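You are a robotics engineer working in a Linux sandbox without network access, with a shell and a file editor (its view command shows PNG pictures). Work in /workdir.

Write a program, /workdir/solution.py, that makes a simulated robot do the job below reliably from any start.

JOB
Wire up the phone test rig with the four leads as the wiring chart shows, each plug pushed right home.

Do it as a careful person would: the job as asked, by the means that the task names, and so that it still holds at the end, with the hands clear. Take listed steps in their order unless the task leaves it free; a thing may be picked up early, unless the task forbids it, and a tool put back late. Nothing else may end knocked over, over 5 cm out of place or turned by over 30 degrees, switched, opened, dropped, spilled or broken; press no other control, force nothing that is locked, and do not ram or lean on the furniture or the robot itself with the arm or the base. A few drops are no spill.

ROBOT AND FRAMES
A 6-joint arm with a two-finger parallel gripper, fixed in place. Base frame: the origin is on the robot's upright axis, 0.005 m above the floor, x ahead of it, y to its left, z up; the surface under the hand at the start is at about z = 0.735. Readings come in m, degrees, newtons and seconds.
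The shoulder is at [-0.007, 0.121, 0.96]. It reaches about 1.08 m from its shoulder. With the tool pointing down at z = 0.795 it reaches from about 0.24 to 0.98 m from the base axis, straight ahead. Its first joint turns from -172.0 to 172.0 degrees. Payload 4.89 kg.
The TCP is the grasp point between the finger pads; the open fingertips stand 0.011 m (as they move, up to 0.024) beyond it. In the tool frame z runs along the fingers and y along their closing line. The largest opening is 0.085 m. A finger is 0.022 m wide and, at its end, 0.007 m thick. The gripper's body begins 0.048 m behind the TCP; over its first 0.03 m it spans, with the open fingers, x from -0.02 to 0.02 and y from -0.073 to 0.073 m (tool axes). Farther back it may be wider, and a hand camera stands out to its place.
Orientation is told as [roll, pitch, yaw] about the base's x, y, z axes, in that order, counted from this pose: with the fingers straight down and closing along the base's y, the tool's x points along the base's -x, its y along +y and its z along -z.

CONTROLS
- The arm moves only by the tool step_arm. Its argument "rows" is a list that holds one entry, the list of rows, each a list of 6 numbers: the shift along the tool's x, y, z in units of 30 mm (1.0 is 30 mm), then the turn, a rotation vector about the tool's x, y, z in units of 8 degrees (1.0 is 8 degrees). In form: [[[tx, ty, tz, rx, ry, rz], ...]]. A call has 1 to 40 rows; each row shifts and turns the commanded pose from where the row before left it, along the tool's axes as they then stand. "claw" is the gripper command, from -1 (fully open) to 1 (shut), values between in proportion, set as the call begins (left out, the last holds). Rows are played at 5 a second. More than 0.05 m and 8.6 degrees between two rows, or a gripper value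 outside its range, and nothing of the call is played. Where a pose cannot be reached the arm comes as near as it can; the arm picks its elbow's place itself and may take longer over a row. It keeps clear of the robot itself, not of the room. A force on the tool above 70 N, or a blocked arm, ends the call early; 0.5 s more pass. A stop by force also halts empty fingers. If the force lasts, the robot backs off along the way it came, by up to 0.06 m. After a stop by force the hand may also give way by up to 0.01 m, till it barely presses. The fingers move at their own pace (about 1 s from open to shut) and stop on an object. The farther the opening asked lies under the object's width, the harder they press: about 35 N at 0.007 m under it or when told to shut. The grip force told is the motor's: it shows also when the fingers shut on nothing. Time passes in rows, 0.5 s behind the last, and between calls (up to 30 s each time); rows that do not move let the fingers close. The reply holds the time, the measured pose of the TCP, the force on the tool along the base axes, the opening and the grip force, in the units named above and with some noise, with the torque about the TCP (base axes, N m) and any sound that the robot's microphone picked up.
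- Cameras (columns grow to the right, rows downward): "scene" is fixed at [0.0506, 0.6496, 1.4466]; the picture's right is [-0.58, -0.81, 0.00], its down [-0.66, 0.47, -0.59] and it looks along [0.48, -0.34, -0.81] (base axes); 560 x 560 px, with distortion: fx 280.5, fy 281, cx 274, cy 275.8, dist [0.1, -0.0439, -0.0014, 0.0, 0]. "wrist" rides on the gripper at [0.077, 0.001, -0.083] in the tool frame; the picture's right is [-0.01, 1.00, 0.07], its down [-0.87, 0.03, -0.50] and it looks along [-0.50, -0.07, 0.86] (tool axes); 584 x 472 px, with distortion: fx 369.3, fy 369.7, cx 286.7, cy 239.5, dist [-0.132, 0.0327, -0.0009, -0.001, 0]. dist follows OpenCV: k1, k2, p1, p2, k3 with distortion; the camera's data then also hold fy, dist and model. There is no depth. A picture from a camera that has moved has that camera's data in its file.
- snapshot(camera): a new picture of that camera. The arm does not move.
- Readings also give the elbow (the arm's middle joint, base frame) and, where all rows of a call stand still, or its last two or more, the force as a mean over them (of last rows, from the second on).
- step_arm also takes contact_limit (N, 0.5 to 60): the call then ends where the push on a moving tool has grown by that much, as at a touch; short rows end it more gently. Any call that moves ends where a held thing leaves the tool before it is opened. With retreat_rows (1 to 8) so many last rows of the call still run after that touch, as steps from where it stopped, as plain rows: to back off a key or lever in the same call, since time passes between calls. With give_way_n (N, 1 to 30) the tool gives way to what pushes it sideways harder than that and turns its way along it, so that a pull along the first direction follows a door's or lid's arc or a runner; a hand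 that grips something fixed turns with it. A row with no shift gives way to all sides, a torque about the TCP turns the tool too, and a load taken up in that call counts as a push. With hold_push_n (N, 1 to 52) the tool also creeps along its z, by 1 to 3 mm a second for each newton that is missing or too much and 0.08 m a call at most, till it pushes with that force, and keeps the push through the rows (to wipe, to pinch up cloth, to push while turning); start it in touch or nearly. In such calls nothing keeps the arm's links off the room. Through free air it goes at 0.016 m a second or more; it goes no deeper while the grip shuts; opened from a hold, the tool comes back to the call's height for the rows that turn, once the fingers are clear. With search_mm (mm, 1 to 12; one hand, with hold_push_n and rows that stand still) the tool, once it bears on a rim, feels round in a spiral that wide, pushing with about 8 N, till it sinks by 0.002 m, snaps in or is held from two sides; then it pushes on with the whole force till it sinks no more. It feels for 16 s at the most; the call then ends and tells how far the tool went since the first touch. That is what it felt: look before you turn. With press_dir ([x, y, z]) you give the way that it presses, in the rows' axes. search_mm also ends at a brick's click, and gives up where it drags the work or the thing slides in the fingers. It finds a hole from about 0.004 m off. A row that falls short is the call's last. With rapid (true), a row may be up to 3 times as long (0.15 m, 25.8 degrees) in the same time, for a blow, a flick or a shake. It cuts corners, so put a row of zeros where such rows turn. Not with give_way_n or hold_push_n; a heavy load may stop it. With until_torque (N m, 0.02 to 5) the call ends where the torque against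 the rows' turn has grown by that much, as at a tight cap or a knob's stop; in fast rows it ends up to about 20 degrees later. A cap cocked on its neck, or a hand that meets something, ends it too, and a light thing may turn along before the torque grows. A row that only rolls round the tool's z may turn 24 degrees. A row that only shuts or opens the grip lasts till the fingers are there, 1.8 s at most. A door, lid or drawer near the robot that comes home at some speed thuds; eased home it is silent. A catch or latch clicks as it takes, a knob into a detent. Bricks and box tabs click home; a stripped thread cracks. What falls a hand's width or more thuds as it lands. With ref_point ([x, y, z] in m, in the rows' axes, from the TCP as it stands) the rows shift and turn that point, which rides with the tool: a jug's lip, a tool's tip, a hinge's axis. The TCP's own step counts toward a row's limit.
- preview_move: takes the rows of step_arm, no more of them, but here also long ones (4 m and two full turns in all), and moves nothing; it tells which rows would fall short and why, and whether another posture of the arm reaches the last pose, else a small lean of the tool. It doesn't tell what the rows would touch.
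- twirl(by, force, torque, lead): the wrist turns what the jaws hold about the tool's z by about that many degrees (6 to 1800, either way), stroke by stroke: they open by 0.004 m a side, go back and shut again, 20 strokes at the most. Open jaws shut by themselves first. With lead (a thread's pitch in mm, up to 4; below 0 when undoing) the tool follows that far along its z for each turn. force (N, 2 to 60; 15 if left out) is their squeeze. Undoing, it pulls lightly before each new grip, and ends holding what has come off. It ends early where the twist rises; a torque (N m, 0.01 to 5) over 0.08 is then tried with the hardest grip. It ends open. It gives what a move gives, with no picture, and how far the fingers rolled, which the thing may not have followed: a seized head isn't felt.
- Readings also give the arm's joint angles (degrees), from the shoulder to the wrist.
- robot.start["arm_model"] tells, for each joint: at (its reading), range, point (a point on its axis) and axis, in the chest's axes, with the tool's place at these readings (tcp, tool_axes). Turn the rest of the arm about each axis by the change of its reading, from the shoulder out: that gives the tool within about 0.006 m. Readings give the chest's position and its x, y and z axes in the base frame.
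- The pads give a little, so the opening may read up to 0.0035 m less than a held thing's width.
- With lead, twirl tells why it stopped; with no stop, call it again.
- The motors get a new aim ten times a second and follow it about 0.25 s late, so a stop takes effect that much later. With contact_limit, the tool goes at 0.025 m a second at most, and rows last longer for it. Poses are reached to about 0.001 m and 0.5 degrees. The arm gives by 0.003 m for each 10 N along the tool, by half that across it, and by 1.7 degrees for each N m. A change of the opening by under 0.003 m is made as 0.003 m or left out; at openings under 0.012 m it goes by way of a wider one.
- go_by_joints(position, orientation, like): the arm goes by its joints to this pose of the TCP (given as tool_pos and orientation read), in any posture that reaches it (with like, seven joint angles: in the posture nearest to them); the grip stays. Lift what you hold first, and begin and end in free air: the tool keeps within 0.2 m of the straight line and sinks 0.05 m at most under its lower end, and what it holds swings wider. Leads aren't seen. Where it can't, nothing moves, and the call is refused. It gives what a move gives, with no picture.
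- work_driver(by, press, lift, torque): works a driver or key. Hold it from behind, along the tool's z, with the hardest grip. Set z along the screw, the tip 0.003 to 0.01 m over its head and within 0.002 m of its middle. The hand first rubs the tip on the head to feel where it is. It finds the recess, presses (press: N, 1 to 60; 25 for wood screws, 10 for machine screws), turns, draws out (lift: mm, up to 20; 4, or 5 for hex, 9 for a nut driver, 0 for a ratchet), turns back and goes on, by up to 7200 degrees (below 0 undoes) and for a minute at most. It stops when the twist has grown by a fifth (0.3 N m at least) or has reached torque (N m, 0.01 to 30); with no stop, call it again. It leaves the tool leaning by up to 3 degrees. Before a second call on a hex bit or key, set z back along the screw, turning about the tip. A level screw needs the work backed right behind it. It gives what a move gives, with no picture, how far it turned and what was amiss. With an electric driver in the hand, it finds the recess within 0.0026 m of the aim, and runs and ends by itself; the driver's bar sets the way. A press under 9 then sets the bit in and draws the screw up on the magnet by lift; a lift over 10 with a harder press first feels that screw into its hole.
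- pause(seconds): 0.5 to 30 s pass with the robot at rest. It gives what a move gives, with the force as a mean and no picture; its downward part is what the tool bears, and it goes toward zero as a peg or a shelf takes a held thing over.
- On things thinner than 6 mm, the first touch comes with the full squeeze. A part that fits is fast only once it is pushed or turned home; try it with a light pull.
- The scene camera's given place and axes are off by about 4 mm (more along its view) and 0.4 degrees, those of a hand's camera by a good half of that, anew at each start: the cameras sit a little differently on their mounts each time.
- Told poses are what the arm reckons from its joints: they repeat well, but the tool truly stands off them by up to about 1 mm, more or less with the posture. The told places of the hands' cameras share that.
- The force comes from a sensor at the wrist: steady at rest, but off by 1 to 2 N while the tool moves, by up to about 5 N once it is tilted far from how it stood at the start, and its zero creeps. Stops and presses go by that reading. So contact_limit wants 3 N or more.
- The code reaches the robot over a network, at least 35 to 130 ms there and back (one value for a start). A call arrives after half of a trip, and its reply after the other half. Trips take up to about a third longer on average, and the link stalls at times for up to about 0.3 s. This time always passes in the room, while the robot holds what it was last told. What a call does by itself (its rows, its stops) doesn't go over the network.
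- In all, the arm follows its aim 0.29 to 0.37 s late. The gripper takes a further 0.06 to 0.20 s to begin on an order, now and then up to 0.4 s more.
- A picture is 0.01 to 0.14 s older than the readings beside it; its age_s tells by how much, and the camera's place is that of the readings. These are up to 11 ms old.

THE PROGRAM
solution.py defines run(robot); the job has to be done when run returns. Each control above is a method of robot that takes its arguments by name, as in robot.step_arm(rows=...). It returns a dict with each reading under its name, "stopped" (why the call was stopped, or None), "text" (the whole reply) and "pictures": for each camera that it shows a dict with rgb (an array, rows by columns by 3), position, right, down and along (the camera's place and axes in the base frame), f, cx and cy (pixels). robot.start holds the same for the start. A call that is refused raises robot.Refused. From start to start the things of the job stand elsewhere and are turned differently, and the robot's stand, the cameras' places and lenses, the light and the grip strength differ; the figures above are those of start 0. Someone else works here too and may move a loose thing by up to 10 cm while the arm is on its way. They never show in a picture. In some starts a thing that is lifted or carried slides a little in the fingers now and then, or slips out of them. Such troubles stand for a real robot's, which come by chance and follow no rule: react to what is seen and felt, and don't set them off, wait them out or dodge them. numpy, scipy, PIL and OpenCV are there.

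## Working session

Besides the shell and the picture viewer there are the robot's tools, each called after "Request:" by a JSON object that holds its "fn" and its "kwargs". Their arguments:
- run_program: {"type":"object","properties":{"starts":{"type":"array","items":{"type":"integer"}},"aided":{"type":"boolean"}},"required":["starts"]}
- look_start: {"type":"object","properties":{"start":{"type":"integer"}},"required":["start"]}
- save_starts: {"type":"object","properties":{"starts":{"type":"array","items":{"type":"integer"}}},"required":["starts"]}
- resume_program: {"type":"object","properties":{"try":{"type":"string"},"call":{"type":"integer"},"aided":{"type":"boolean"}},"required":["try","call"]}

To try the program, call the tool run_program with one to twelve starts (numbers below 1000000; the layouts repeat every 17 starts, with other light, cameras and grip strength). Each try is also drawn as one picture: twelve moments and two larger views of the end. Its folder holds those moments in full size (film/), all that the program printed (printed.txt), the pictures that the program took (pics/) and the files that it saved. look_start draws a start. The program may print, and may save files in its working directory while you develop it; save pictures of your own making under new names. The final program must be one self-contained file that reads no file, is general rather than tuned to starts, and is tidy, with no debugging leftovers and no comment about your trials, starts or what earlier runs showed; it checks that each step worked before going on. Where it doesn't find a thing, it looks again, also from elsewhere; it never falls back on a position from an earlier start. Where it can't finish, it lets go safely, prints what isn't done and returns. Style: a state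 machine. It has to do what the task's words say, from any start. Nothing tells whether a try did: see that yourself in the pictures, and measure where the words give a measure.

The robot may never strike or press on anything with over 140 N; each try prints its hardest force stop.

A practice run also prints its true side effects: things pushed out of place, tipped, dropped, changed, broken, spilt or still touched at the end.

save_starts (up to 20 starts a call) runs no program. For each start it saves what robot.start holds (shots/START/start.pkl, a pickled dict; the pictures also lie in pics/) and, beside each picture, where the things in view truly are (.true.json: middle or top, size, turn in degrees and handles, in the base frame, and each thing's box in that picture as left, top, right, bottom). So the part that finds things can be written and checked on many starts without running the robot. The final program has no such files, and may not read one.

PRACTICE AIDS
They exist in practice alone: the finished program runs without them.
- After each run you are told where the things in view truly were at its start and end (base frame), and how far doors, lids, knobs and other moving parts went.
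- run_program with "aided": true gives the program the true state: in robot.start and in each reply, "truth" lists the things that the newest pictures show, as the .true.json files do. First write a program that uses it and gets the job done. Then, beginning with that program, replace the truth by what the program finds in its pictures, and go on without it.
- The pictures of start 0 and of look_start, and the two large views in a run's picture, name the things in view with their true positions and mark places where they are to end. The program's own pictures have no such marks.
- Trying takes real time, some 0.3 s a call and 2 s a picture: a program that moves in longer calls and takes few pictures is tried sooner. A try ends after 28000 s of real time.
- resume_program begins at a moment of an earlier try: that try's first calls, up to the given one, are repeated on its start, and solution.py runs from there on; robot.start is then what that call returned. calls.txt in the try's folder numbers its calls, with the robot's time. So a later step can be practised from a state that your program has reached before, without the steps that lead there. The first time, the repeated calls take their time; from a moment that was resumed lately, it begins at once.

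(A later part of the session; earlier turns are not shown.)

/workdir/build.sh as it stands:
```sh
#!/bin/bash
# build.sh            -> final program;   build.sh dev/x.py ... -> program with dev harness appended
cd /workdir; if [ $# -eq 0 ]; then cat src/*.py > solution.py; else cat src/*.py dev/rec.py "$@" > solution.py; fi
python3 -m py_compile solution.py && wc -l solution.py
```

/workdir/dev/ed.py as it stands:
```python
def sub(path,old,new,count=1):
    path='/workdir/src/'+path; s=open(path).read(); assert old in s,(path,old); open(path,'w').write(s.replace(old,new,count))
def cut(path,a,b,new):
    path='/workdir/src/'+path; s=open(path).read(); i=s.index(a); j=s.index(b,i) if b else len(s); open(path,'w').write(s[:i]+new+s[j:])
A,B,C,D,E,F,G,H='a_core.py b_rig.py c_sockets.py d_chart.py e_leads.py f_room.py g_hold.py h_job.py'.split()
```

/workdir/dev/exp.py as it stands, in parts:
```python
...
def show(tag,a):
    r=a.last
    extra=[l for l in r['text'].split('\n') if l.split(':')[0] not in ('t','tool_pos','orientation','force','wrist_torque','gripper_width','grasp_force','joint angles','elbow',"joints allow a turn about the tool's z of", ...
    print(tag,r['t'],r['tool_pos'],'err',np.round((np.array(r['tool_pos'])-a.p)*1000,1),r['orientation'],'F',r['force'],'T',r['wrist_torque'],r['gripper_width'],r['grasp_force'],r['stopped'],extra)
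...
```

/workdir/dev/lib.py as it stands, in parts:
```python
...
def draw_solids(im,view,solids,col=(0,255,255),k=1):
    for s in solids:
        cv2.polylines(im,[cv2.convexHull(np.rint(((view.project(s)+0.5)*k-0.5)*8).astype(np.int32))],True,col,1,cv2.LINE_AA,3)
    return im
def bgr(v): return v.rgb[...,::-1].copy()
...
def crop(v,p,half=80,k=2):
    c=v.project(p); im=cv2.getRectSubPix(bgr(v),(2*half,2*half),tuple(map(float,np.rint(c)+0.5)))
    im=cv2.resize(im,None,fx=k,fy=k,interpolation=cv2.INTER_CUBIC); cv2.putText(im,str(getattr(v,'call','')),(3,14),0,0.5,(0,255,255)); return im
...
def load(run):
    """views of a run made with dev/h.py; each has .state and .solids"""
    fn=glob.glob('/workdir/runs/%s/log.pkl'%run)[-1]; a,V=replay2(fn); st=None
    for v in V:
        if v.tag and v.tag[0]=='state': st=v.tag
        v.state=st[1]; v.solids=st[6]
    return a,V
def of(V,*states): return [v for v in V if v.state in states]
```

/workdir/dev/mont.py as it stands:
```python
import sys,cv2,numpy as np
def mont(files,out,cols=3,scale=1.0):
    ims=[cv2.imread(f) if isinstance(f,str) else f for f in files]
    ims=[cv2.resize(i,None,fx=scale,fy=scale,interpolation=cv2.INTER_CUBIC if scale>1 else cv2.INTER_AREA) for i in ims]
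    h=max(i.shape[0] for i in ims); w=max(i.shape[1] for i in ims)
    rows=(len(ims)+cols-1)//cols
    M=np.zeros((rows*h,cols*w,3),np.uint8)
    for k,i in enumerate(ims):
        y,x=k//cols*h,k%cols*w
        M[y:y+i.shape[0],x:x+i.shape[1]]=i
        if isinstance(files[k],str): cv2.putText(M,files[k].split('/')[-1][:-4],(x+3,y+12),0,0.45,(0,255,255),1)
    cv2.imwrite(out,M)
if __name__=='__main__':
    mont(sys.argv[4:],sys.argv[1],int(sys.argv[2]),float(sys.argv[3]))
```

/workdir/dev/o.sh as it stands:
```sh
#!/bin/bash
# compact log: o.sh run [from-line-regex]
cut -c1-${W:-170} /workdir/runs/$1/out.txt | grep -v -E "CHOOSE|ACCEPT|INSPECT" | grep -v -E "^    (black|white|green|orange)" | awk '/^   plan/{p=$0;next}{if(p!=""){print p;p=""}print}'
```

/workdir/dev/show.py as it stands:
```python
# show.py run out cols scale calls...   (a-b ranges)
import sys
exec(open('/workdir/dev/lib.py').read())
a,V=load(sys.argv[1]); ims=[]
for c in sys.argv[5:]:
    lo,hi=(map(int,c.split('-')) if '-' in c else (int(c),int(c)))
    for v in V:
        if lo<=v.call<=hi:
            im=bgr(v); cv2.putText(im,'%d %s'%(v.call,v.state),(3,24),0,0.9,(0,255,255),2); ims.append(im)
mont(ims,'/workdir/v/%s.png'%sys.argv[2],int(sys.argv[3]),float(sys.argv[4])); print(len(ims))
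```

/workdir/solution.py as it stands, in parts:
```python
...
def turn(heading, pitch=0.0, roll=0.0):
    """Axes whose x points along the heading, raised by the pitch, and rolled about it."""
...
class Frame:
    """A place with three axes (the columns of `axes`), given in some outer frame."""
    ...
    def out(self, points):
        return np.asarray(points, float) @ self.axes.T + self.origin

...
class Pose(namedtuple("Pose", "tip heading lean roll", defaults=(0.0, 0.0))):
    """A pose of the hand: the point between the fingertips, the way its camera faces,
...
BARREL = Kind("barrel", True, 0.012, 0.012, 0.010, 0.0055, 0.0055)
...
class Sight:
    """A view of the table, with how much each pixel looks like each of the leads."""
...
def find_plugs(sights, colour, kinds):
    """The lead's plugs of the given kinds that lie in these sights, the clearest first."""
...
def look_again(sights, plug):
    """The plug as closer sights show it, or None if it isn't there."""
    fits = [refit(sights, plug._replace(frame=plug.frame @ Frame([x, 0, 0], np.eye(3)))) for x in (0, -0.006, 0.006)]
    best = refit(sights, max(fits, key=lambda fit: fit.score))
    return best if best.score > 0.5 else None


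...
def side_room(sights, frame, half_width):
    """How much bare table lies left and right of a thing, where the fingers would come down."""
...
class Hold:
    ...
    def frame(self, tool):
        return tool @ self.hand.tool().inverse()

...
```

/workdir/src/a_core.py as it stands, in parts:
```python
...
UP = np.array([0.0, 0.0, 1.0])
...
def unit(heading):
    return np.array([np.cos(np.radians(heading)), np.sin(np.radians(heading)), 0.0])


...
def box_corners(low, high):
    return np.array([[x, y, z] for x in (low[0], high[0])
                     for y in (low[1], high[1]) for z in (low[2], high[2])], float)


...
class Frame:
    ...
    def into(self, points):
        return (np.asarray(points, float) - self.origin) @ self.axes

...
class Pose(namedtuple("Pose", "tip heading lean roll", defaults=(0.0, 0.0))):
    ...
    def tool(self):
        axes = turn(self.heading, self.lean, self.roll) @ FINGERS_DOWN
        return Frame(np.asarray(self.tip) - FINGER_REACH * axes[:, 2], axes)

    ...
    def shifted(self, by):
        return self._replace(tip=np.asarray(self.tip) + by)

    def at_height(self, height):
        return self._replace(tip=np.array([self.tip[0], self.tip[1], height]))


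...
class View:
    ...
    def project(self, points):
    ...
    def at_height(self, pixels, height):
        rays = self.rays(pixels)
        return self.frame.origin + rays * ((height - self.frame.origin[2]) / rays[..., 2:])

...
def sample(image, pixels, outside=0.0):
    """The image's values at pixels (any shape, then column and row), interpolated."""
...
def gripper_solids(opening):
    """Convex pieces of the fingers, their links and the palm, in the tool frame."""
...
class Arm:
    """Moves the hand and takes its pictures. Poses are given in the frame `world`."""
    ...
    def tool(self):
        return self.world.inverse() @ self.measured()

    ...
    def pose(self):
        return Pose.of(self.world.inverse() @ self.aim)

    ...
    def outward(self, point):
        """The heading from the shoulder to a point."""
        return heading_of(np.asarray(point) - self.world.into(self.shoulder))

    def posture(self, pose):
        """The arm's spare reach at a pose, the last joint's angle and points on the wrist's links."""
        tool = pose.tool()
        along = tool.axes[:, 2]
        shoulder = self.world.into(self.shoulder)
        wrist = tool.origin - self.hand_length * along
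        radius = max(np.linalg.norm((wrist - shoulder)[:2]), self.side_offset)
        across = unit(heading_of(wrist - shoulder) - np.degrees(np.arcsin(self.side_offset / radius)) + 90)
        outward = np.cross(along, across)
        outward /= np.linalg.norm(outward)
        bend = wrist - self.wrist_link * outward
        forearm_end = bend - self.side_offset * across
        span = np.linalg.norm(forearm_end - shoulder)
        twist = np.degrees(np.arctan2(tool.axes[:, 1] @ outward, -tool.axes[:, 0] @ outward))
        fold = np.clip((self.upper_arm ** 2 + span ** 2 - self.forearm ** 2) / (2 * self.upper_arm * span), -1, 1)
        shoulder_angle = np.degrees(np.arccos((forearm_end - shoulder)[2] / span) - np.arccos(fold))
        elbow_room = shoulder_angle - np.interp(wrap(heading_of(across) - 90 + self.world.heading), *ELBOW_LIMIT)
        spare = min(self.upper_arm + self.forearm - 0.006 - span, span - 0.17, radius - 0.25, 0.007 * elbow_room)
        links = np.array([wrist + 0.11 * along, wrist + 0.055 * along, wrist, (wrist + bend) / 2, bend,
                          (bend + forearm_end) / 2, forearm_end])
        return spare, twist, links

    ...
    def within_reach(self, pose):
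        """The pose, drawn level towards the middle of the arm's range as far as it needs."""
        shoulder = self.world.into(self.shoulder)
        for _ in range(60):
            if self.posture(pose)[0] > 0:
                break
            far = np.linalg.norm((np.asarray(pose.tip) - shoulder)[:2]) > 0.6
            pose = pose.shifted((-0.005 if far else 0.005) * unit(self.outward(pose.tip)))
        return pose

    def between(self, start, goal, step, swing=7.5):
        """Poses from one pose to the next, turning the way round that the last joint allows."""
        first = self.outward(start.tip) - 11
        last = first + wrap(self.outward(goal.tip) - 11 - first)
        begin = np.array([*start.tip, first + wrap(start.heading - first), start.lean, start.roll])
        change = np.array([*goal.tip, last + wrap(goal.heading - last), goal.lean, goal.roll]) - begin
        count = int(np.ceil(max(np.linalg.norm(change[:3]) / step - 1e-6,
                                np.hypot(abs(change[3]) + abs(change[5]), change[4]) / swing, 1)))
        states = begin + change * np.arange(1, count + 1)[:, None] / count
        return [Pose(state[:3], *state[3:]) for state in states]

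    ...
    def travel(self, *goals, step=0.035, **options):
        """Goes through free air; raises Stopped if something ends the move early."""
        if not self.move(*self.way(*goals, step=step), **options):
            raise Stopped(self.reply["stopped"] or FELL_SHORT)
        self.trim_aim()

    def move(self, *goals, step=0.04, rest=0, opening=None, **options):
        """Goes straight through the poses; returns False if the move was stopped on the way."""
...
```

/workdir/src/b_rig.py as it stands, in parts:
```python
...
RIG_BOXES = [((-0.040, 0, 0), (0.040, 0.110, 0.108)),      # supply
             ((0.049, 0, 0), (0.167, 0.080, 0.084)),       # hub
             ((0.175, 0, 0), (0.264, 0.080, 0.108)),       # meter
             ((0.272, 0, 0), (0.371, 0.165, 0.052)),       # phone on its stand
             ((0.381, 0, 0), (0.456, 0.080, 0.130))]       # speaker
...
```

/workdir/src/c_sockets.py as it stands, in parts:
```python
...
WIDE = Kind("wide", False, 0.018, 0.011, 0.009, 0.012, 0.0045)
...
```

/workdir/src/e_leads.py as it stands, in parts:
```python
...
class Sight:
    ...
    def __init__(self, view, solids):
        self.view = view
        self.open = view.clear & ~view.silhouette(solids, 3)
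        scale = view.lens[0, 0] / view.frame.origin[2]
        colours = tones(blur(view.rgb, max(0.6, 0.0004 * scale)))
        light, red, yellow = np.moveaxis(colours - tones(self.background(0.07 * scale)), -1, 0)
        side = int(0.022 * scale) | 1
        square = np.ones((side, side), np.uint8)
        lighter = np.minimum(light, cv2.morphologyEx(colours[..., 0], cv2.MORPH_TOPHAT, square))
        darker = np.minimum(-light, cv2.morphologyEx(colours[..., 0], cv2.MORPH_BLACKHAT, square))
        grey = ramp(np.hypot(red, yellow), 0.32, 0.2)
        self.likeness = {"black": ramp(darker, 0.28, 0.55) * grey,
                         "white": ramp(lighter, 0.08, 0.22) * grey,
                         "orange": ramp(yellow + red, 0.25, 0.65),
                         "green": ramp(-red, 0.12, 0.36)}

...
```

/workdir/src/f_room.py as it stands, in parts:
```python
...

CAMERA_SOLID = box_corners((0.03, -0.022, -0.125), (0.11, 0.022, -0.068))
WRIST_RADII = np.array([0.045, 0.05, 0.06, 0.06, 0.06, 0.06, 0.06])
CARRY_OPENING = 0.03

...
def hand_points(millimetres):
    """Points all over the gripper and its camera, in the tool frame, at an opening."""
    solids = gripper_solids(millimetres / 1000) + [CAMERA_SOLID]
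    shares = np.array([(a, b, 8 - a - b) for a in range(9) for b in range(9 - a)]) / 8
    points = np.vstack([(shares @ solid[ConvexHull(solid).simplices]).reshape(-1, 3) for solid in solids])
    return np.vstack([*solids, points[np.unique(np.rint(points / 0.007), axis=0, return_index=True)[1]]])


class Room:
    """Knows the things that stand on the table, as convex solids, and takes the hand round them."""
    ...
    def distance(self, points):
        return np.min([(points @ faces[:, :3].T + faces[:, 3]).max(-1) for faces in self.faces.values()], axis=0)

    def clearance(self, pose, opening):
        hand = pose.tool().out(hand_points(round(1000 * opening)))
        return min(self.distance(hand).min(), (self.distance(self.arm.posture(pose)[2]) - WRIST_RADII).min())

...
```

View /workdir/v/a.png

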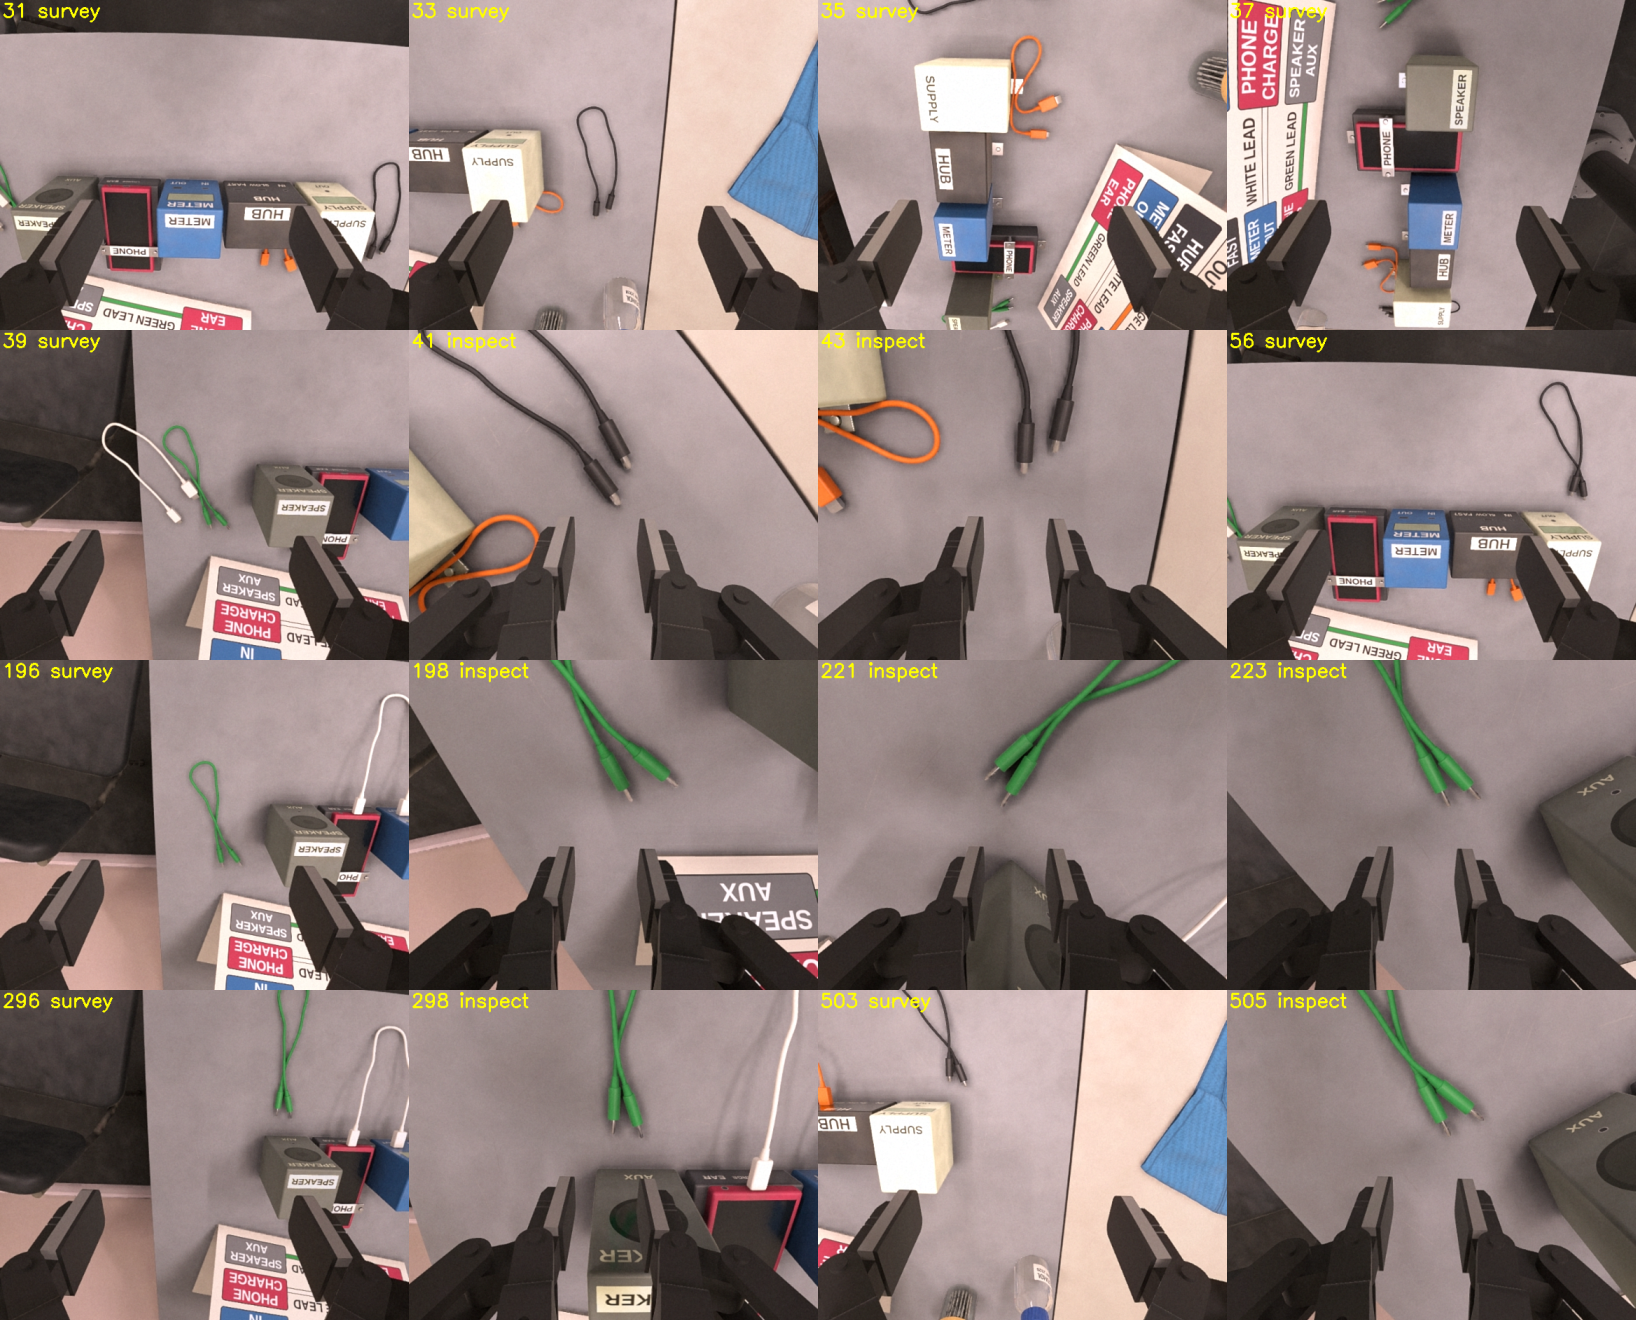

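```bash
cd /workdir && ls -l --time-style=full-iso runs/014_*/film.png runs/014_*/solution.py runs/014_*/out.txt | cut -c30-; cat > /tmp/t.py <<'EOF'
exec(open('/workdir/dev/lib.py').read())
a,V=load('014_start0')
log=[l for l in pickle.load(open('/workdir/runs/014_start0/log.pkl','rb')) if l[0] not in('note','start')]
for c in range(288,293):
    r=log[c-1][2]; a.reply=r
    print(c,Pose.of(a.tool).tip,np.round(Pose.of(a.tool)[1:],1),a.force,np.array(r['wrist_torque'])@a.world.axes,r['stopped'] and r['stopped'][:60])
a,V=load('014_start2')
S=[Sight(v,v.solids.values()) for v in V if 30<=v.call<=43]
P=find_plugs(S[:5],'black',[BARREL,BARREL])
for p in P:
    q=look_again(S[-1:],p); f=Frame(q.frame.out([-.003,0,0]),turn(q.frame.heading))
    print(q.frame.origin,side_room(S,f,.006),side_room(S[:5],f,.006),side_room(S[-1:],f,.006),side_room(S[-2:-1],f,.006))
mont([np.dstack([s.likeness['black']*255]*3).astype(np.uint8) for s in S[-2:]]+[bgr(s.view) for s in S[-2:]],'/workdir/v/a.png',2,0.8)
EOF
python3 /tmp/t.py
```

```text
600 1970-01-01 00:00:00.000000000 +0000 runs/014_start0/film.png
375 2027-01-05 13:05:33.405159455 +0000 runs/014_start0/out.txt
710 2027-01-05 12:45:29.328456183 +0000 runs/014_start0/solution.py
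984 1970-01-01 00:00:00.000000000 +0000 runs/014_start1/film.png
943 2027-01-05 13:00:24.700446652 +0000 runs/014_start1/out.txt
710 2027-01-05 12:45:28.043562164 +0000 runs/014_start1/solution.py
497 1970-01-01 00:00:00.000000000 +0000 runs/014_start2/film.png
828 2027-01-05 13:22:55.280503618 +0000 runs/014_start2/out.txt
710 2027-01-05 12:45:28.045406995 +0000 runs/014_start2/solution.py
288 [ 0.484  -0.003   0.0327] [176.1  10.1  -0.2] [ 0.3614 -0.632   0.3001] [ 0.063   0.0503 -0.01  ] None
289 [ 0.4841 -0.003   0.0164] [176.1  10.1  -0.2] [ 0.4992 -0.3474  0.5001] [ 0.0416  0.0712 -0.03  ] None
290 [ 0.4841 -0.0029  0.0163] [176.1  10.1  -0.2] [0.7069 0.0088 0.6001] [ 0.0059  0.092  -0.02  ] stopped in row 3: the force on the tool changed by as much a
291 [ 0.4839 -0.0027  0.0163] [176.1  10.2  -0.2] [-0.0687 -0.213   3.4   ] [ 0.0553  0.0997 -0.02  ] None
292 [ 0.4838 -0.0027  0.0162] [176.1  10.2  -0.2] [ 0.065  -0.1618  3.27  ] [ 0.0622  0.121  -0.04  ] None
[-0.1606  0.1261  0.0058] [0.019 0.011] [0.019 0.015] [0.019 0.011] [0.019 0.011]
[-0.136   0.1408  0.0057] [0.009 0.019] [0.008 0.019] [0.009 0.019] [0.01  0.019]
```

View /workdir/v/a.png

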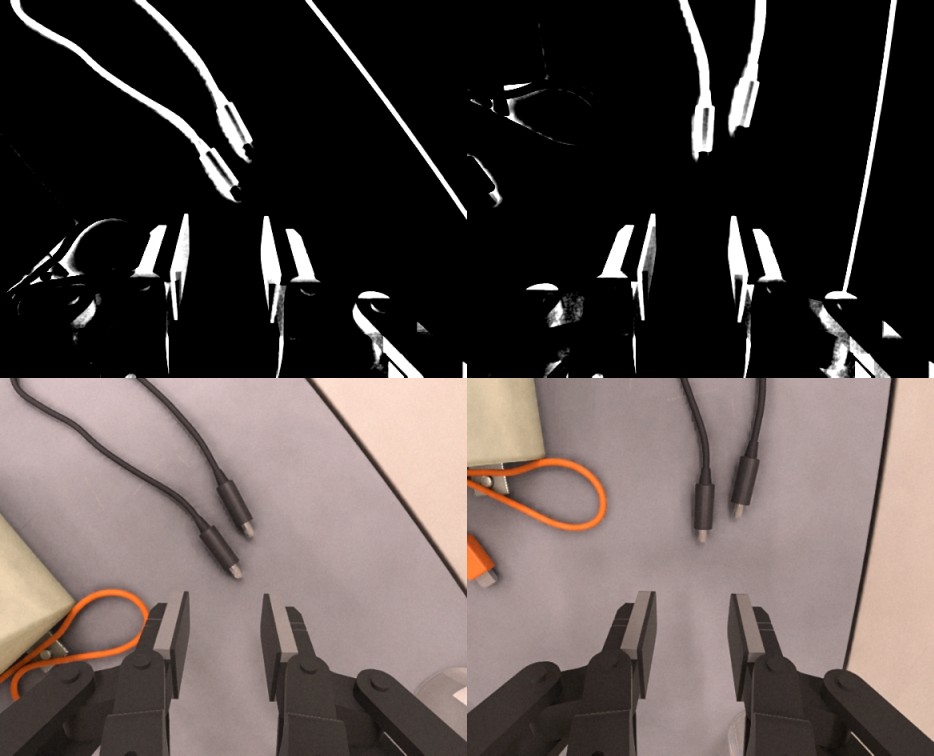

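```bash
cd /workdir && ls runs/014_start0/film/; python3 - <<'EOF'
exec(open('/workdir/dev/lib.py').read())
a,V=load('014_start0')
v=[v for v in V if v.call==287][0]
im=cv2.resize(bgr(v),None,fx=2,fy=2,interpolation=cv2.INTER_CUBIC)
p=Pose(np.array([.484,-.003,.0163]),176,10).tool()
g=gripper_solids(.02)
draw_solids(im,v,[p.out(g[0][g[0][:,2]>0.02]),p.out(g[6][g[6][:,2]>0.02]),box_corners(*RIG_BOXES[-1])],k=2)
f=sorted(glob.glob('/workdir/runs/014_start0/film/*'))
print(f[8])
cv2.imwrite('/workdir/v/a.png',im[:600,200:1000])
for t in v.truth: print(t['name'],a.world.into(t.get('centre',[0,0,0])),t.get('size'))
EOF
```

```text
00_0s.png
01_31s.png
02_83s.png
03_113s.png
04_159s.png
05_227s.png
06_336s.png
07_471s.png
08_658s.png
09_780s.png
10_914s.png
11_1032s.png
/workdir/runs/014_start0/film/08_658s.png
black lead [ 0.033  -0.1074  0.0226] None
black barrel plug [ 0.0687 -0.015   0.0396] [0.012, 0.012, 0.046]
black barrel plug [-0.0014 -0.0138  0.0396] [0.012, 0.012, 0.046]
orange lead [ 0.1894 -0.1104  0.0216] None
orange wide plug [ 0.1443 -0.0134  0.0396] [0.018, 0.011, 0.045]
orange slim plug [ 0.196  -0.0149  0.0396] [0.014, 0.009, 0.042]
white lead [ 0.3595 -0.0263  0.0137] None
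white wide plug [ 0.5169 -0.0052  0.0067] [0.018, 0.011, 0.045]
green lead [0.4838 0.0424 0.0027] None
green jack plug [0.4584 0.1524 0.0047] [0.01, 0.01, 0.05]
green jack plug [0.5519 0.1338 0.0047] [0.01, 0.01, 0.05]
```

View /workdir/v/a.png

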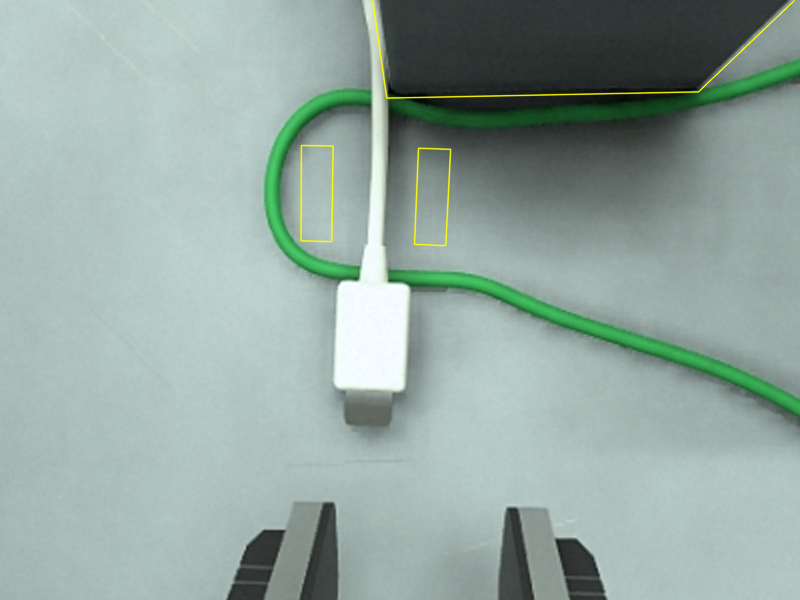

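```bash
cd /workdir && python3 - <<'EOF'
exec(open('/workdir/dev/lib.py').read())
a,V=load('014_start0')
log=[l for l in pickle.load(open('/workdir/runs/014_start0/log.pkl','rb')) if l[0] not in('note','start')]
def ft(c):
    a.reply=log[c-1][2]; return np.r_[a.force,np.array(a.reply['wrist_torque'])@a.world.axes]
D=np.array([(ft(c+2)+ft(c+3))/2-(ft(c)+ft(c-1))/2 for c in (289,300,311,322,333)])
print(D,D.mean(0)); ft(291); T=a.tool; print(T.origin,T.axes)
d=D.mean(0); print('r',np.cross(d[:3],d[3:])/(d[:3]@d[:3])+T.origin)
print(T.into([.456,0,.13]), a.gap)
v=[v for v in V if v.call==287][0]
for t in V[3].truth+V[14].truth:
    if 'plug' not in t['name'] and 'lead' not in t['name']: print(t['name'],{k:(a.world.into(x) if k in('centre','top') else x) for k,x in t.items() if k not in('name','box')})
im=cv2.imread('/workdir/runs/014_start0/film/08_658s.png'); print(im.shape)
cv2.imwrite('/workdir/v/a.png',cv2.resize(im[120:280,170:330],None,fx=5,fy=5,interpolation=cv2.INTER_CUBIC))
EOF
```

```text
[[-0.4322  0.3023  2.9349  0.0065  0.0496 -0.01  ]
 [ 0.2461  0.3602  2.44    0.0058  0.1061 -0.01  ]
 [-0.4261  0.4013  1.8799 -0.0428  0.0278 -0.01  ]
 [-0.5207  0.0324  2.7299 -0.0076  0.0423 -0.005 ]
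 [ 0.0472  0.4496  1.525  -0.0424 -0.0005  0.025 ]] [-0.2171  0.3092  2.302  -0.0161  0.0451 -0.002 ]
[ 0.4882 -0.0031  0.0402] [[ 0.982  -0.0684 -0.1762]
 [-0.0667 -0.9976  0.0155]
 [-0.1769 -0.0034 -0.9842]]
r [ 0.469  -0.01    0.0393]
[-0.0477 -0.0012 -0.0827] 0.0196
wiring chart {'centre': array([0.2572, 0.3487, 0.1316]), 'size': [0.418, 0.192, 0.264], 'yaw': -65.0, 'tilt': 0, 'foot_top_z': [0.735, 0.999]}
cotton bud pot {'centre': array([-0.0916,  0.2517,  0.0476]), 'size': [0.074, 0.074, 0.095], 'yaw': 112.0, 'tilt': 0, 'foot_top_z': [0.735, 0.83]}
(400, 640, 3)
```

View /workdir/v/a.png

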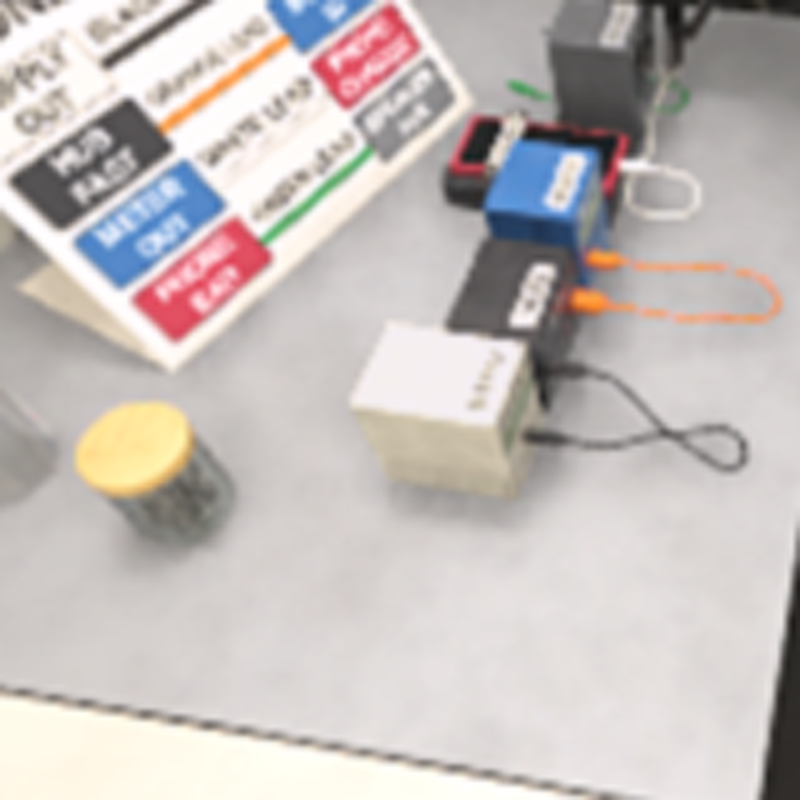

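```bash
cd /workdir
python3 - <<'EOF'
exec(open('/workdir/dev/lib.py').read())
a,V=load('014_start0')
open('/workdir/dev/x5.py','w').write('''
def run(robot):
    np.set_printoptions(suppress=True,precision=1)
    a=Arm(robot); a.world=Frame(%r,%r)
    a.travel(a.pose.at_height(.3))
    for h,ds in ((180,(.017,.023,.03,.036,.042,.048,.054,.06)),(90,(.035,.045,.055,.062,.069,.076)),(0,(.03,.045,.06,.075,.09,.1,.11))):
        for d in ds:
            a.travel(a.pose.at_height(.14),Pose(np.array([.456+d,.03,.14]),h),opening=.024,rest=1)
            free=a.move(a.pose.at_height(.012),step=.004,contact_limit=4)
            print(h,d,free,a.tool.into([.456,.03,.13])*1000)
    a.travel(a.pose.at_height(.2))
'''%(a.world.origin.tolist(),a.world.axes.tolist()))
EOF
./build.sh dev/x5.py; sed -n 29,33p runs/014_start0/calls.txt | cut -c1-100
```

```text
1721 solution.py
29 40.0 s snapshot
30 43.4 s step_arm
31 43.5 s snapshot
32 47.4 s step_arm
33 47.5 s snapshot
```

Request:
{"fn": "resume_program", "kwargs": {"try": "014_start0", "call": 29}}

```text
start 0: the program ran to its end; ended at 229 s after 44 calls; force stops 0; side effects: none; picture: runs/015_start0/film.png
truly, at the start (base frame, m): black lead middle [0.346, 0.567, 0.741]; black barrel plug middle [0.396, 0.665, 0.742], turned -26.0 degrees; black barrel plug middle [0.366, 0.653, 0.741], turned 5.0 degrees; orange lead middle [0.392, 0.572, 0.738]; orange wide plug middle [0.466, 0.65, 0.741], turned -68.0 degrees; orange slim plug middle [0.481, 0.611, 0.74], turned -68.0 degrees; white lead middle [0.928, 0.098, 0.738]; green lead middle [0.888, 0.202, 0.738]; green jack plug middle [0.934, 0.302, 0.74], turned -64.0 degrees
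truly, at the end (base frame, m): black lead middle [0.346, 0.567, 0.741]; black barrel plug middle [0.396, 0.665, 0.742], turned -26.0 degrees; black barrel plug middle [0.366, 0.653, 0.741], turned 5.0 degrees; orange lead middle [0.392, 0.572, 0.738]; orange wide plug middle [0.466, 0.65, 0.741], turned -68.0 degrees; orange slim plug middle [0.481, 0.611, 0.74], turned -68.0 degrees; white lead middle [0.928, 0.098, 0.738]; white wide plug middle [0.936, 0.185, 0.741], turned -55.0 degrees; white slim plug middle [1.033, 0.169, 0.74], turned -34.0 degrees; green lead middle [0.888, 0.202, 0.738]; green jack plug middle [0.934, 0.302, 0.74], turned -64.0 degrees; green jack plug middle [1.002, 0.226, 0.74], turned -72.0 degrees
180 0.017 False [-18.4  -1.3 -61.6]
180 0.023 False [-21.7   0.2 -82.6]
180 0.03 False [-30.5   0.3 -82.5]
180 0.036 False [-36.   -0.5 -82.7]
180 0.042 False [-41.7   0.  -82.7]
180 0.048 False [-48.    0.4 -82.8]
180 0.054 True [-53.7  -0.7 -93.8]
180 0.06 True [-60.2   0.  -94.4]
90 0.035 False [  0.3  35.  -18.1]
90 0.045 False [ -0.4  46.7 -30.2]
90 0.055 False [ -0.2  54.5 -46.1]
90 0.062 False [ -0.3  61.2 -59.4]
90 0.069 True [  0.9  68.1 -94.2]
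90 0.076 True [  0.5  76.1 -95.1]
0 0.03 False [ 30.7   0.2 -82.4]
0 0.045 False [ 44.9   0.8 -82.8]
0 0.06 False [ 60.7  -1.  -82.6]
0 0.075 False [ 74.4   0.9 -82.6]
0 0.09 False [ 89.9  -0.4 -90.3]
0 0.1 True [100.4  -0.7 -93.4]
0 0.11 True [109.9   0.1 -93.8]
```

```bash
cd /workdir
python3 - <<'EOF'
exec(open('/workdir/dev/lib.py').read())
a,V=load('014_start0')
log=[l for l in pickle.load(open('/workdir/runs/014_start0/log.pkl','rb')) if l[0] not in('note','start')]
r=log[156][2]; print(r['text'][:900]); a.reply=r; p=Pose.of(a.tool); print(p,a.posture(p)[:2],len(log[156][1]['rows'][0]))
room=Room(a)
S=[Sight(v,v.solids.values()) for v in V if 80<=v.call<=86]
p=find_plugs(S,'black',[BARREL])[0]; f=Frame(p.frame.out([-.003,0,0]),turn(p.frame.heading))
print(side_room(S,f,.006),[a.posture(Pose(f.origin,f.heading,l))[:2] for l in (14,0)],a.world.into(a.shoulder))
print([ (i+1,l[2]['t']-log[i-1][2]['t'],len(l[1]['rows'][0])) for i,l in enumerate(log) if l[0]=='step_arm' and l[2]['t']-log[i-1][2]['t']>0.2*len(l[1]['rows'][0])+4][:20])
EOF
```

```text
t: 321.0
tool_pos: [0.5845, 0.3064, 1.2461]
orientation: [-0.3, -33.7, 167.5]
force: [-0.2, -0.7, -0.9]
wrist_torque: [0.09, 0.03, -0.12]
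gripper_width: 0.0181
grasp_force: 34.8
joint angles: [12.0, 46.2, 0.0, 5.1, 20.2, 76.4, -159.2]
elbow: [0.3591, 0.0709, 1.2538]
out of reach, approached as far as the arm can: row 39 (row 39: joint 3 at its end (1 is at the shoulder); short by 0.018 m and 7.0 degrees)
joints allow a turn about the tool's z of: [330.0, -10.0]
chest position: [0.0, -0.0, 0.9601]
chest axes: [[1.0, 0.0, 0.0], [0.0, 1.0, 0.0], [0.0, 0.0, 1.0]]
Pose(tip=array([ 0.199 , -0.1027,  0.4905]), heading=-146.7928860561931, lean=33.69056953507056, roll=-0.2925701859609702) (np.float64(-0.0050618491654839115), np.float64(-159.21467696785294)) 39
[0.019 0.003] [(np.float64(0.31182613533568193), np.float64(-65.91857138735158)), (np.float64(0.28708767929355694), np.float64(-61.04389435339478))] [ 0.0635 -0.6848  0.2247]Traceback (most recent call last):
  File "<stdin>", line 9, in <module>
KeyError: 't'
```

```bash
cd /workdir && cat > /tmp/e.py <<'EOF'
exec(open('dev/ed.py').read())
cut(A,'        shoulder = self.world.into(self.shoulder)\n        for _ in range(60):','    def between(','''        for _ in range(60):
            if self.posture(pose)[0] > 0:
                break
            step = 0.005 * unit(self.outward(pose.tip))
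            pose = max(pose.shifted(step), pose.shifted(-step), key=lambda nearby: self.posture(nearby)[0])
        return pose

''')
sub(F,'''CAMERA_SOLID = box_corners((0.03, -0.022, -0.125), (0.11, 0.022, -0.068))
WRIST_RADII = np.array([0.045, 0.05, 0.06, 0.06, 0.06, 0.06, 0.06])
''','''CAMERA_SOLID = box_corners((0.03, -0.025, -0.125), (0.105, 0.025, -0.075))
COLLAR_SOLID = np.array([0.055 * unit(angle) + z * UP for angle in range(0, 360, 30) for z in (-0.081, -0.15)])
WRIST_RADIUS = 0.06
''')
sub(F,'[CAMERA_SOLID]','[CAMERA_SOLID, COLLAR_SOLID]')
sub(F,'(self.distance(self.arm.posture(pose)[2]) - WRIST_RADII).min())','self.distance(self.arm.posture(pose)[2][1:]).min() - WRIST_RADIUS)')
sub(E,'side = int(0.022 * scale) | 1','side = int(0.032 * scale) | 1')
EOF
python3 /tmp/e.py; python3 - <<'EOF'
exec(open('/workdir/dev/lib.py').read())
a,V=load('014_start0'); print(a.hand_length)
W=[v for v in V if 474<=v.call<=493]
S=[Sight(v,v.solids.values()) for v in W]
print([(t['name'],a.world.into(t['centre']),t['yaw'],t['tilt'],t['foot_top_z']) for t in W[0].truth if 'white wide' in t['name']])
for s in [S]+[[s] for s in S]:
    print([(p.frame.origin,round(p.frame.heading),round(p.score,2)) for p in find_plugs(s,'white',[WIDE])])
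c=np.array([.276,-.11,.016])
mont([crop(v,c,50,4) for v in W if sample(v.clear,v.project(c))>0]+[crop(v,c,70,3) for v in V[-4:]],'/workdir/v/a.png',4,1)
a,V=load('014_start2')
S=[Sight(v,v.solids.values()) for v in V if 55<=v.call<=64]
for s in (S[:1],S): print([(p.frame.origin,round(p.frame.heading),round(p.score,2)) for p in find_plugs(s,'black',[BARREL]*2)])
EOF
```

```text
0.24199010669039236
[('white wide plug', array([ 0.2733, -0.0889,  0.0167]), -26.0, 58, [0.731, 0.772])]
[]
[]
[]
[(array([ 0.2476, -0.2589,  0.0054]), -127, 0.48)]
[]
[]
[]
[]
[]
[(array([ 0.2349, -0.25  ,  0.006 ]), 56, 0.45)]
[]
[(array([-0.0581, -0.0451,  0.0059]), 111, 0.71), (array([-0.036 , -0.0548,  0.0058]), 83, 0.5)]
[(array([ 0.6602, -0.1775,  0.006 ]), -91, 0.51), (array([ 0.6608, -0.0002,  0.0061]), 90, 0.5)]
```

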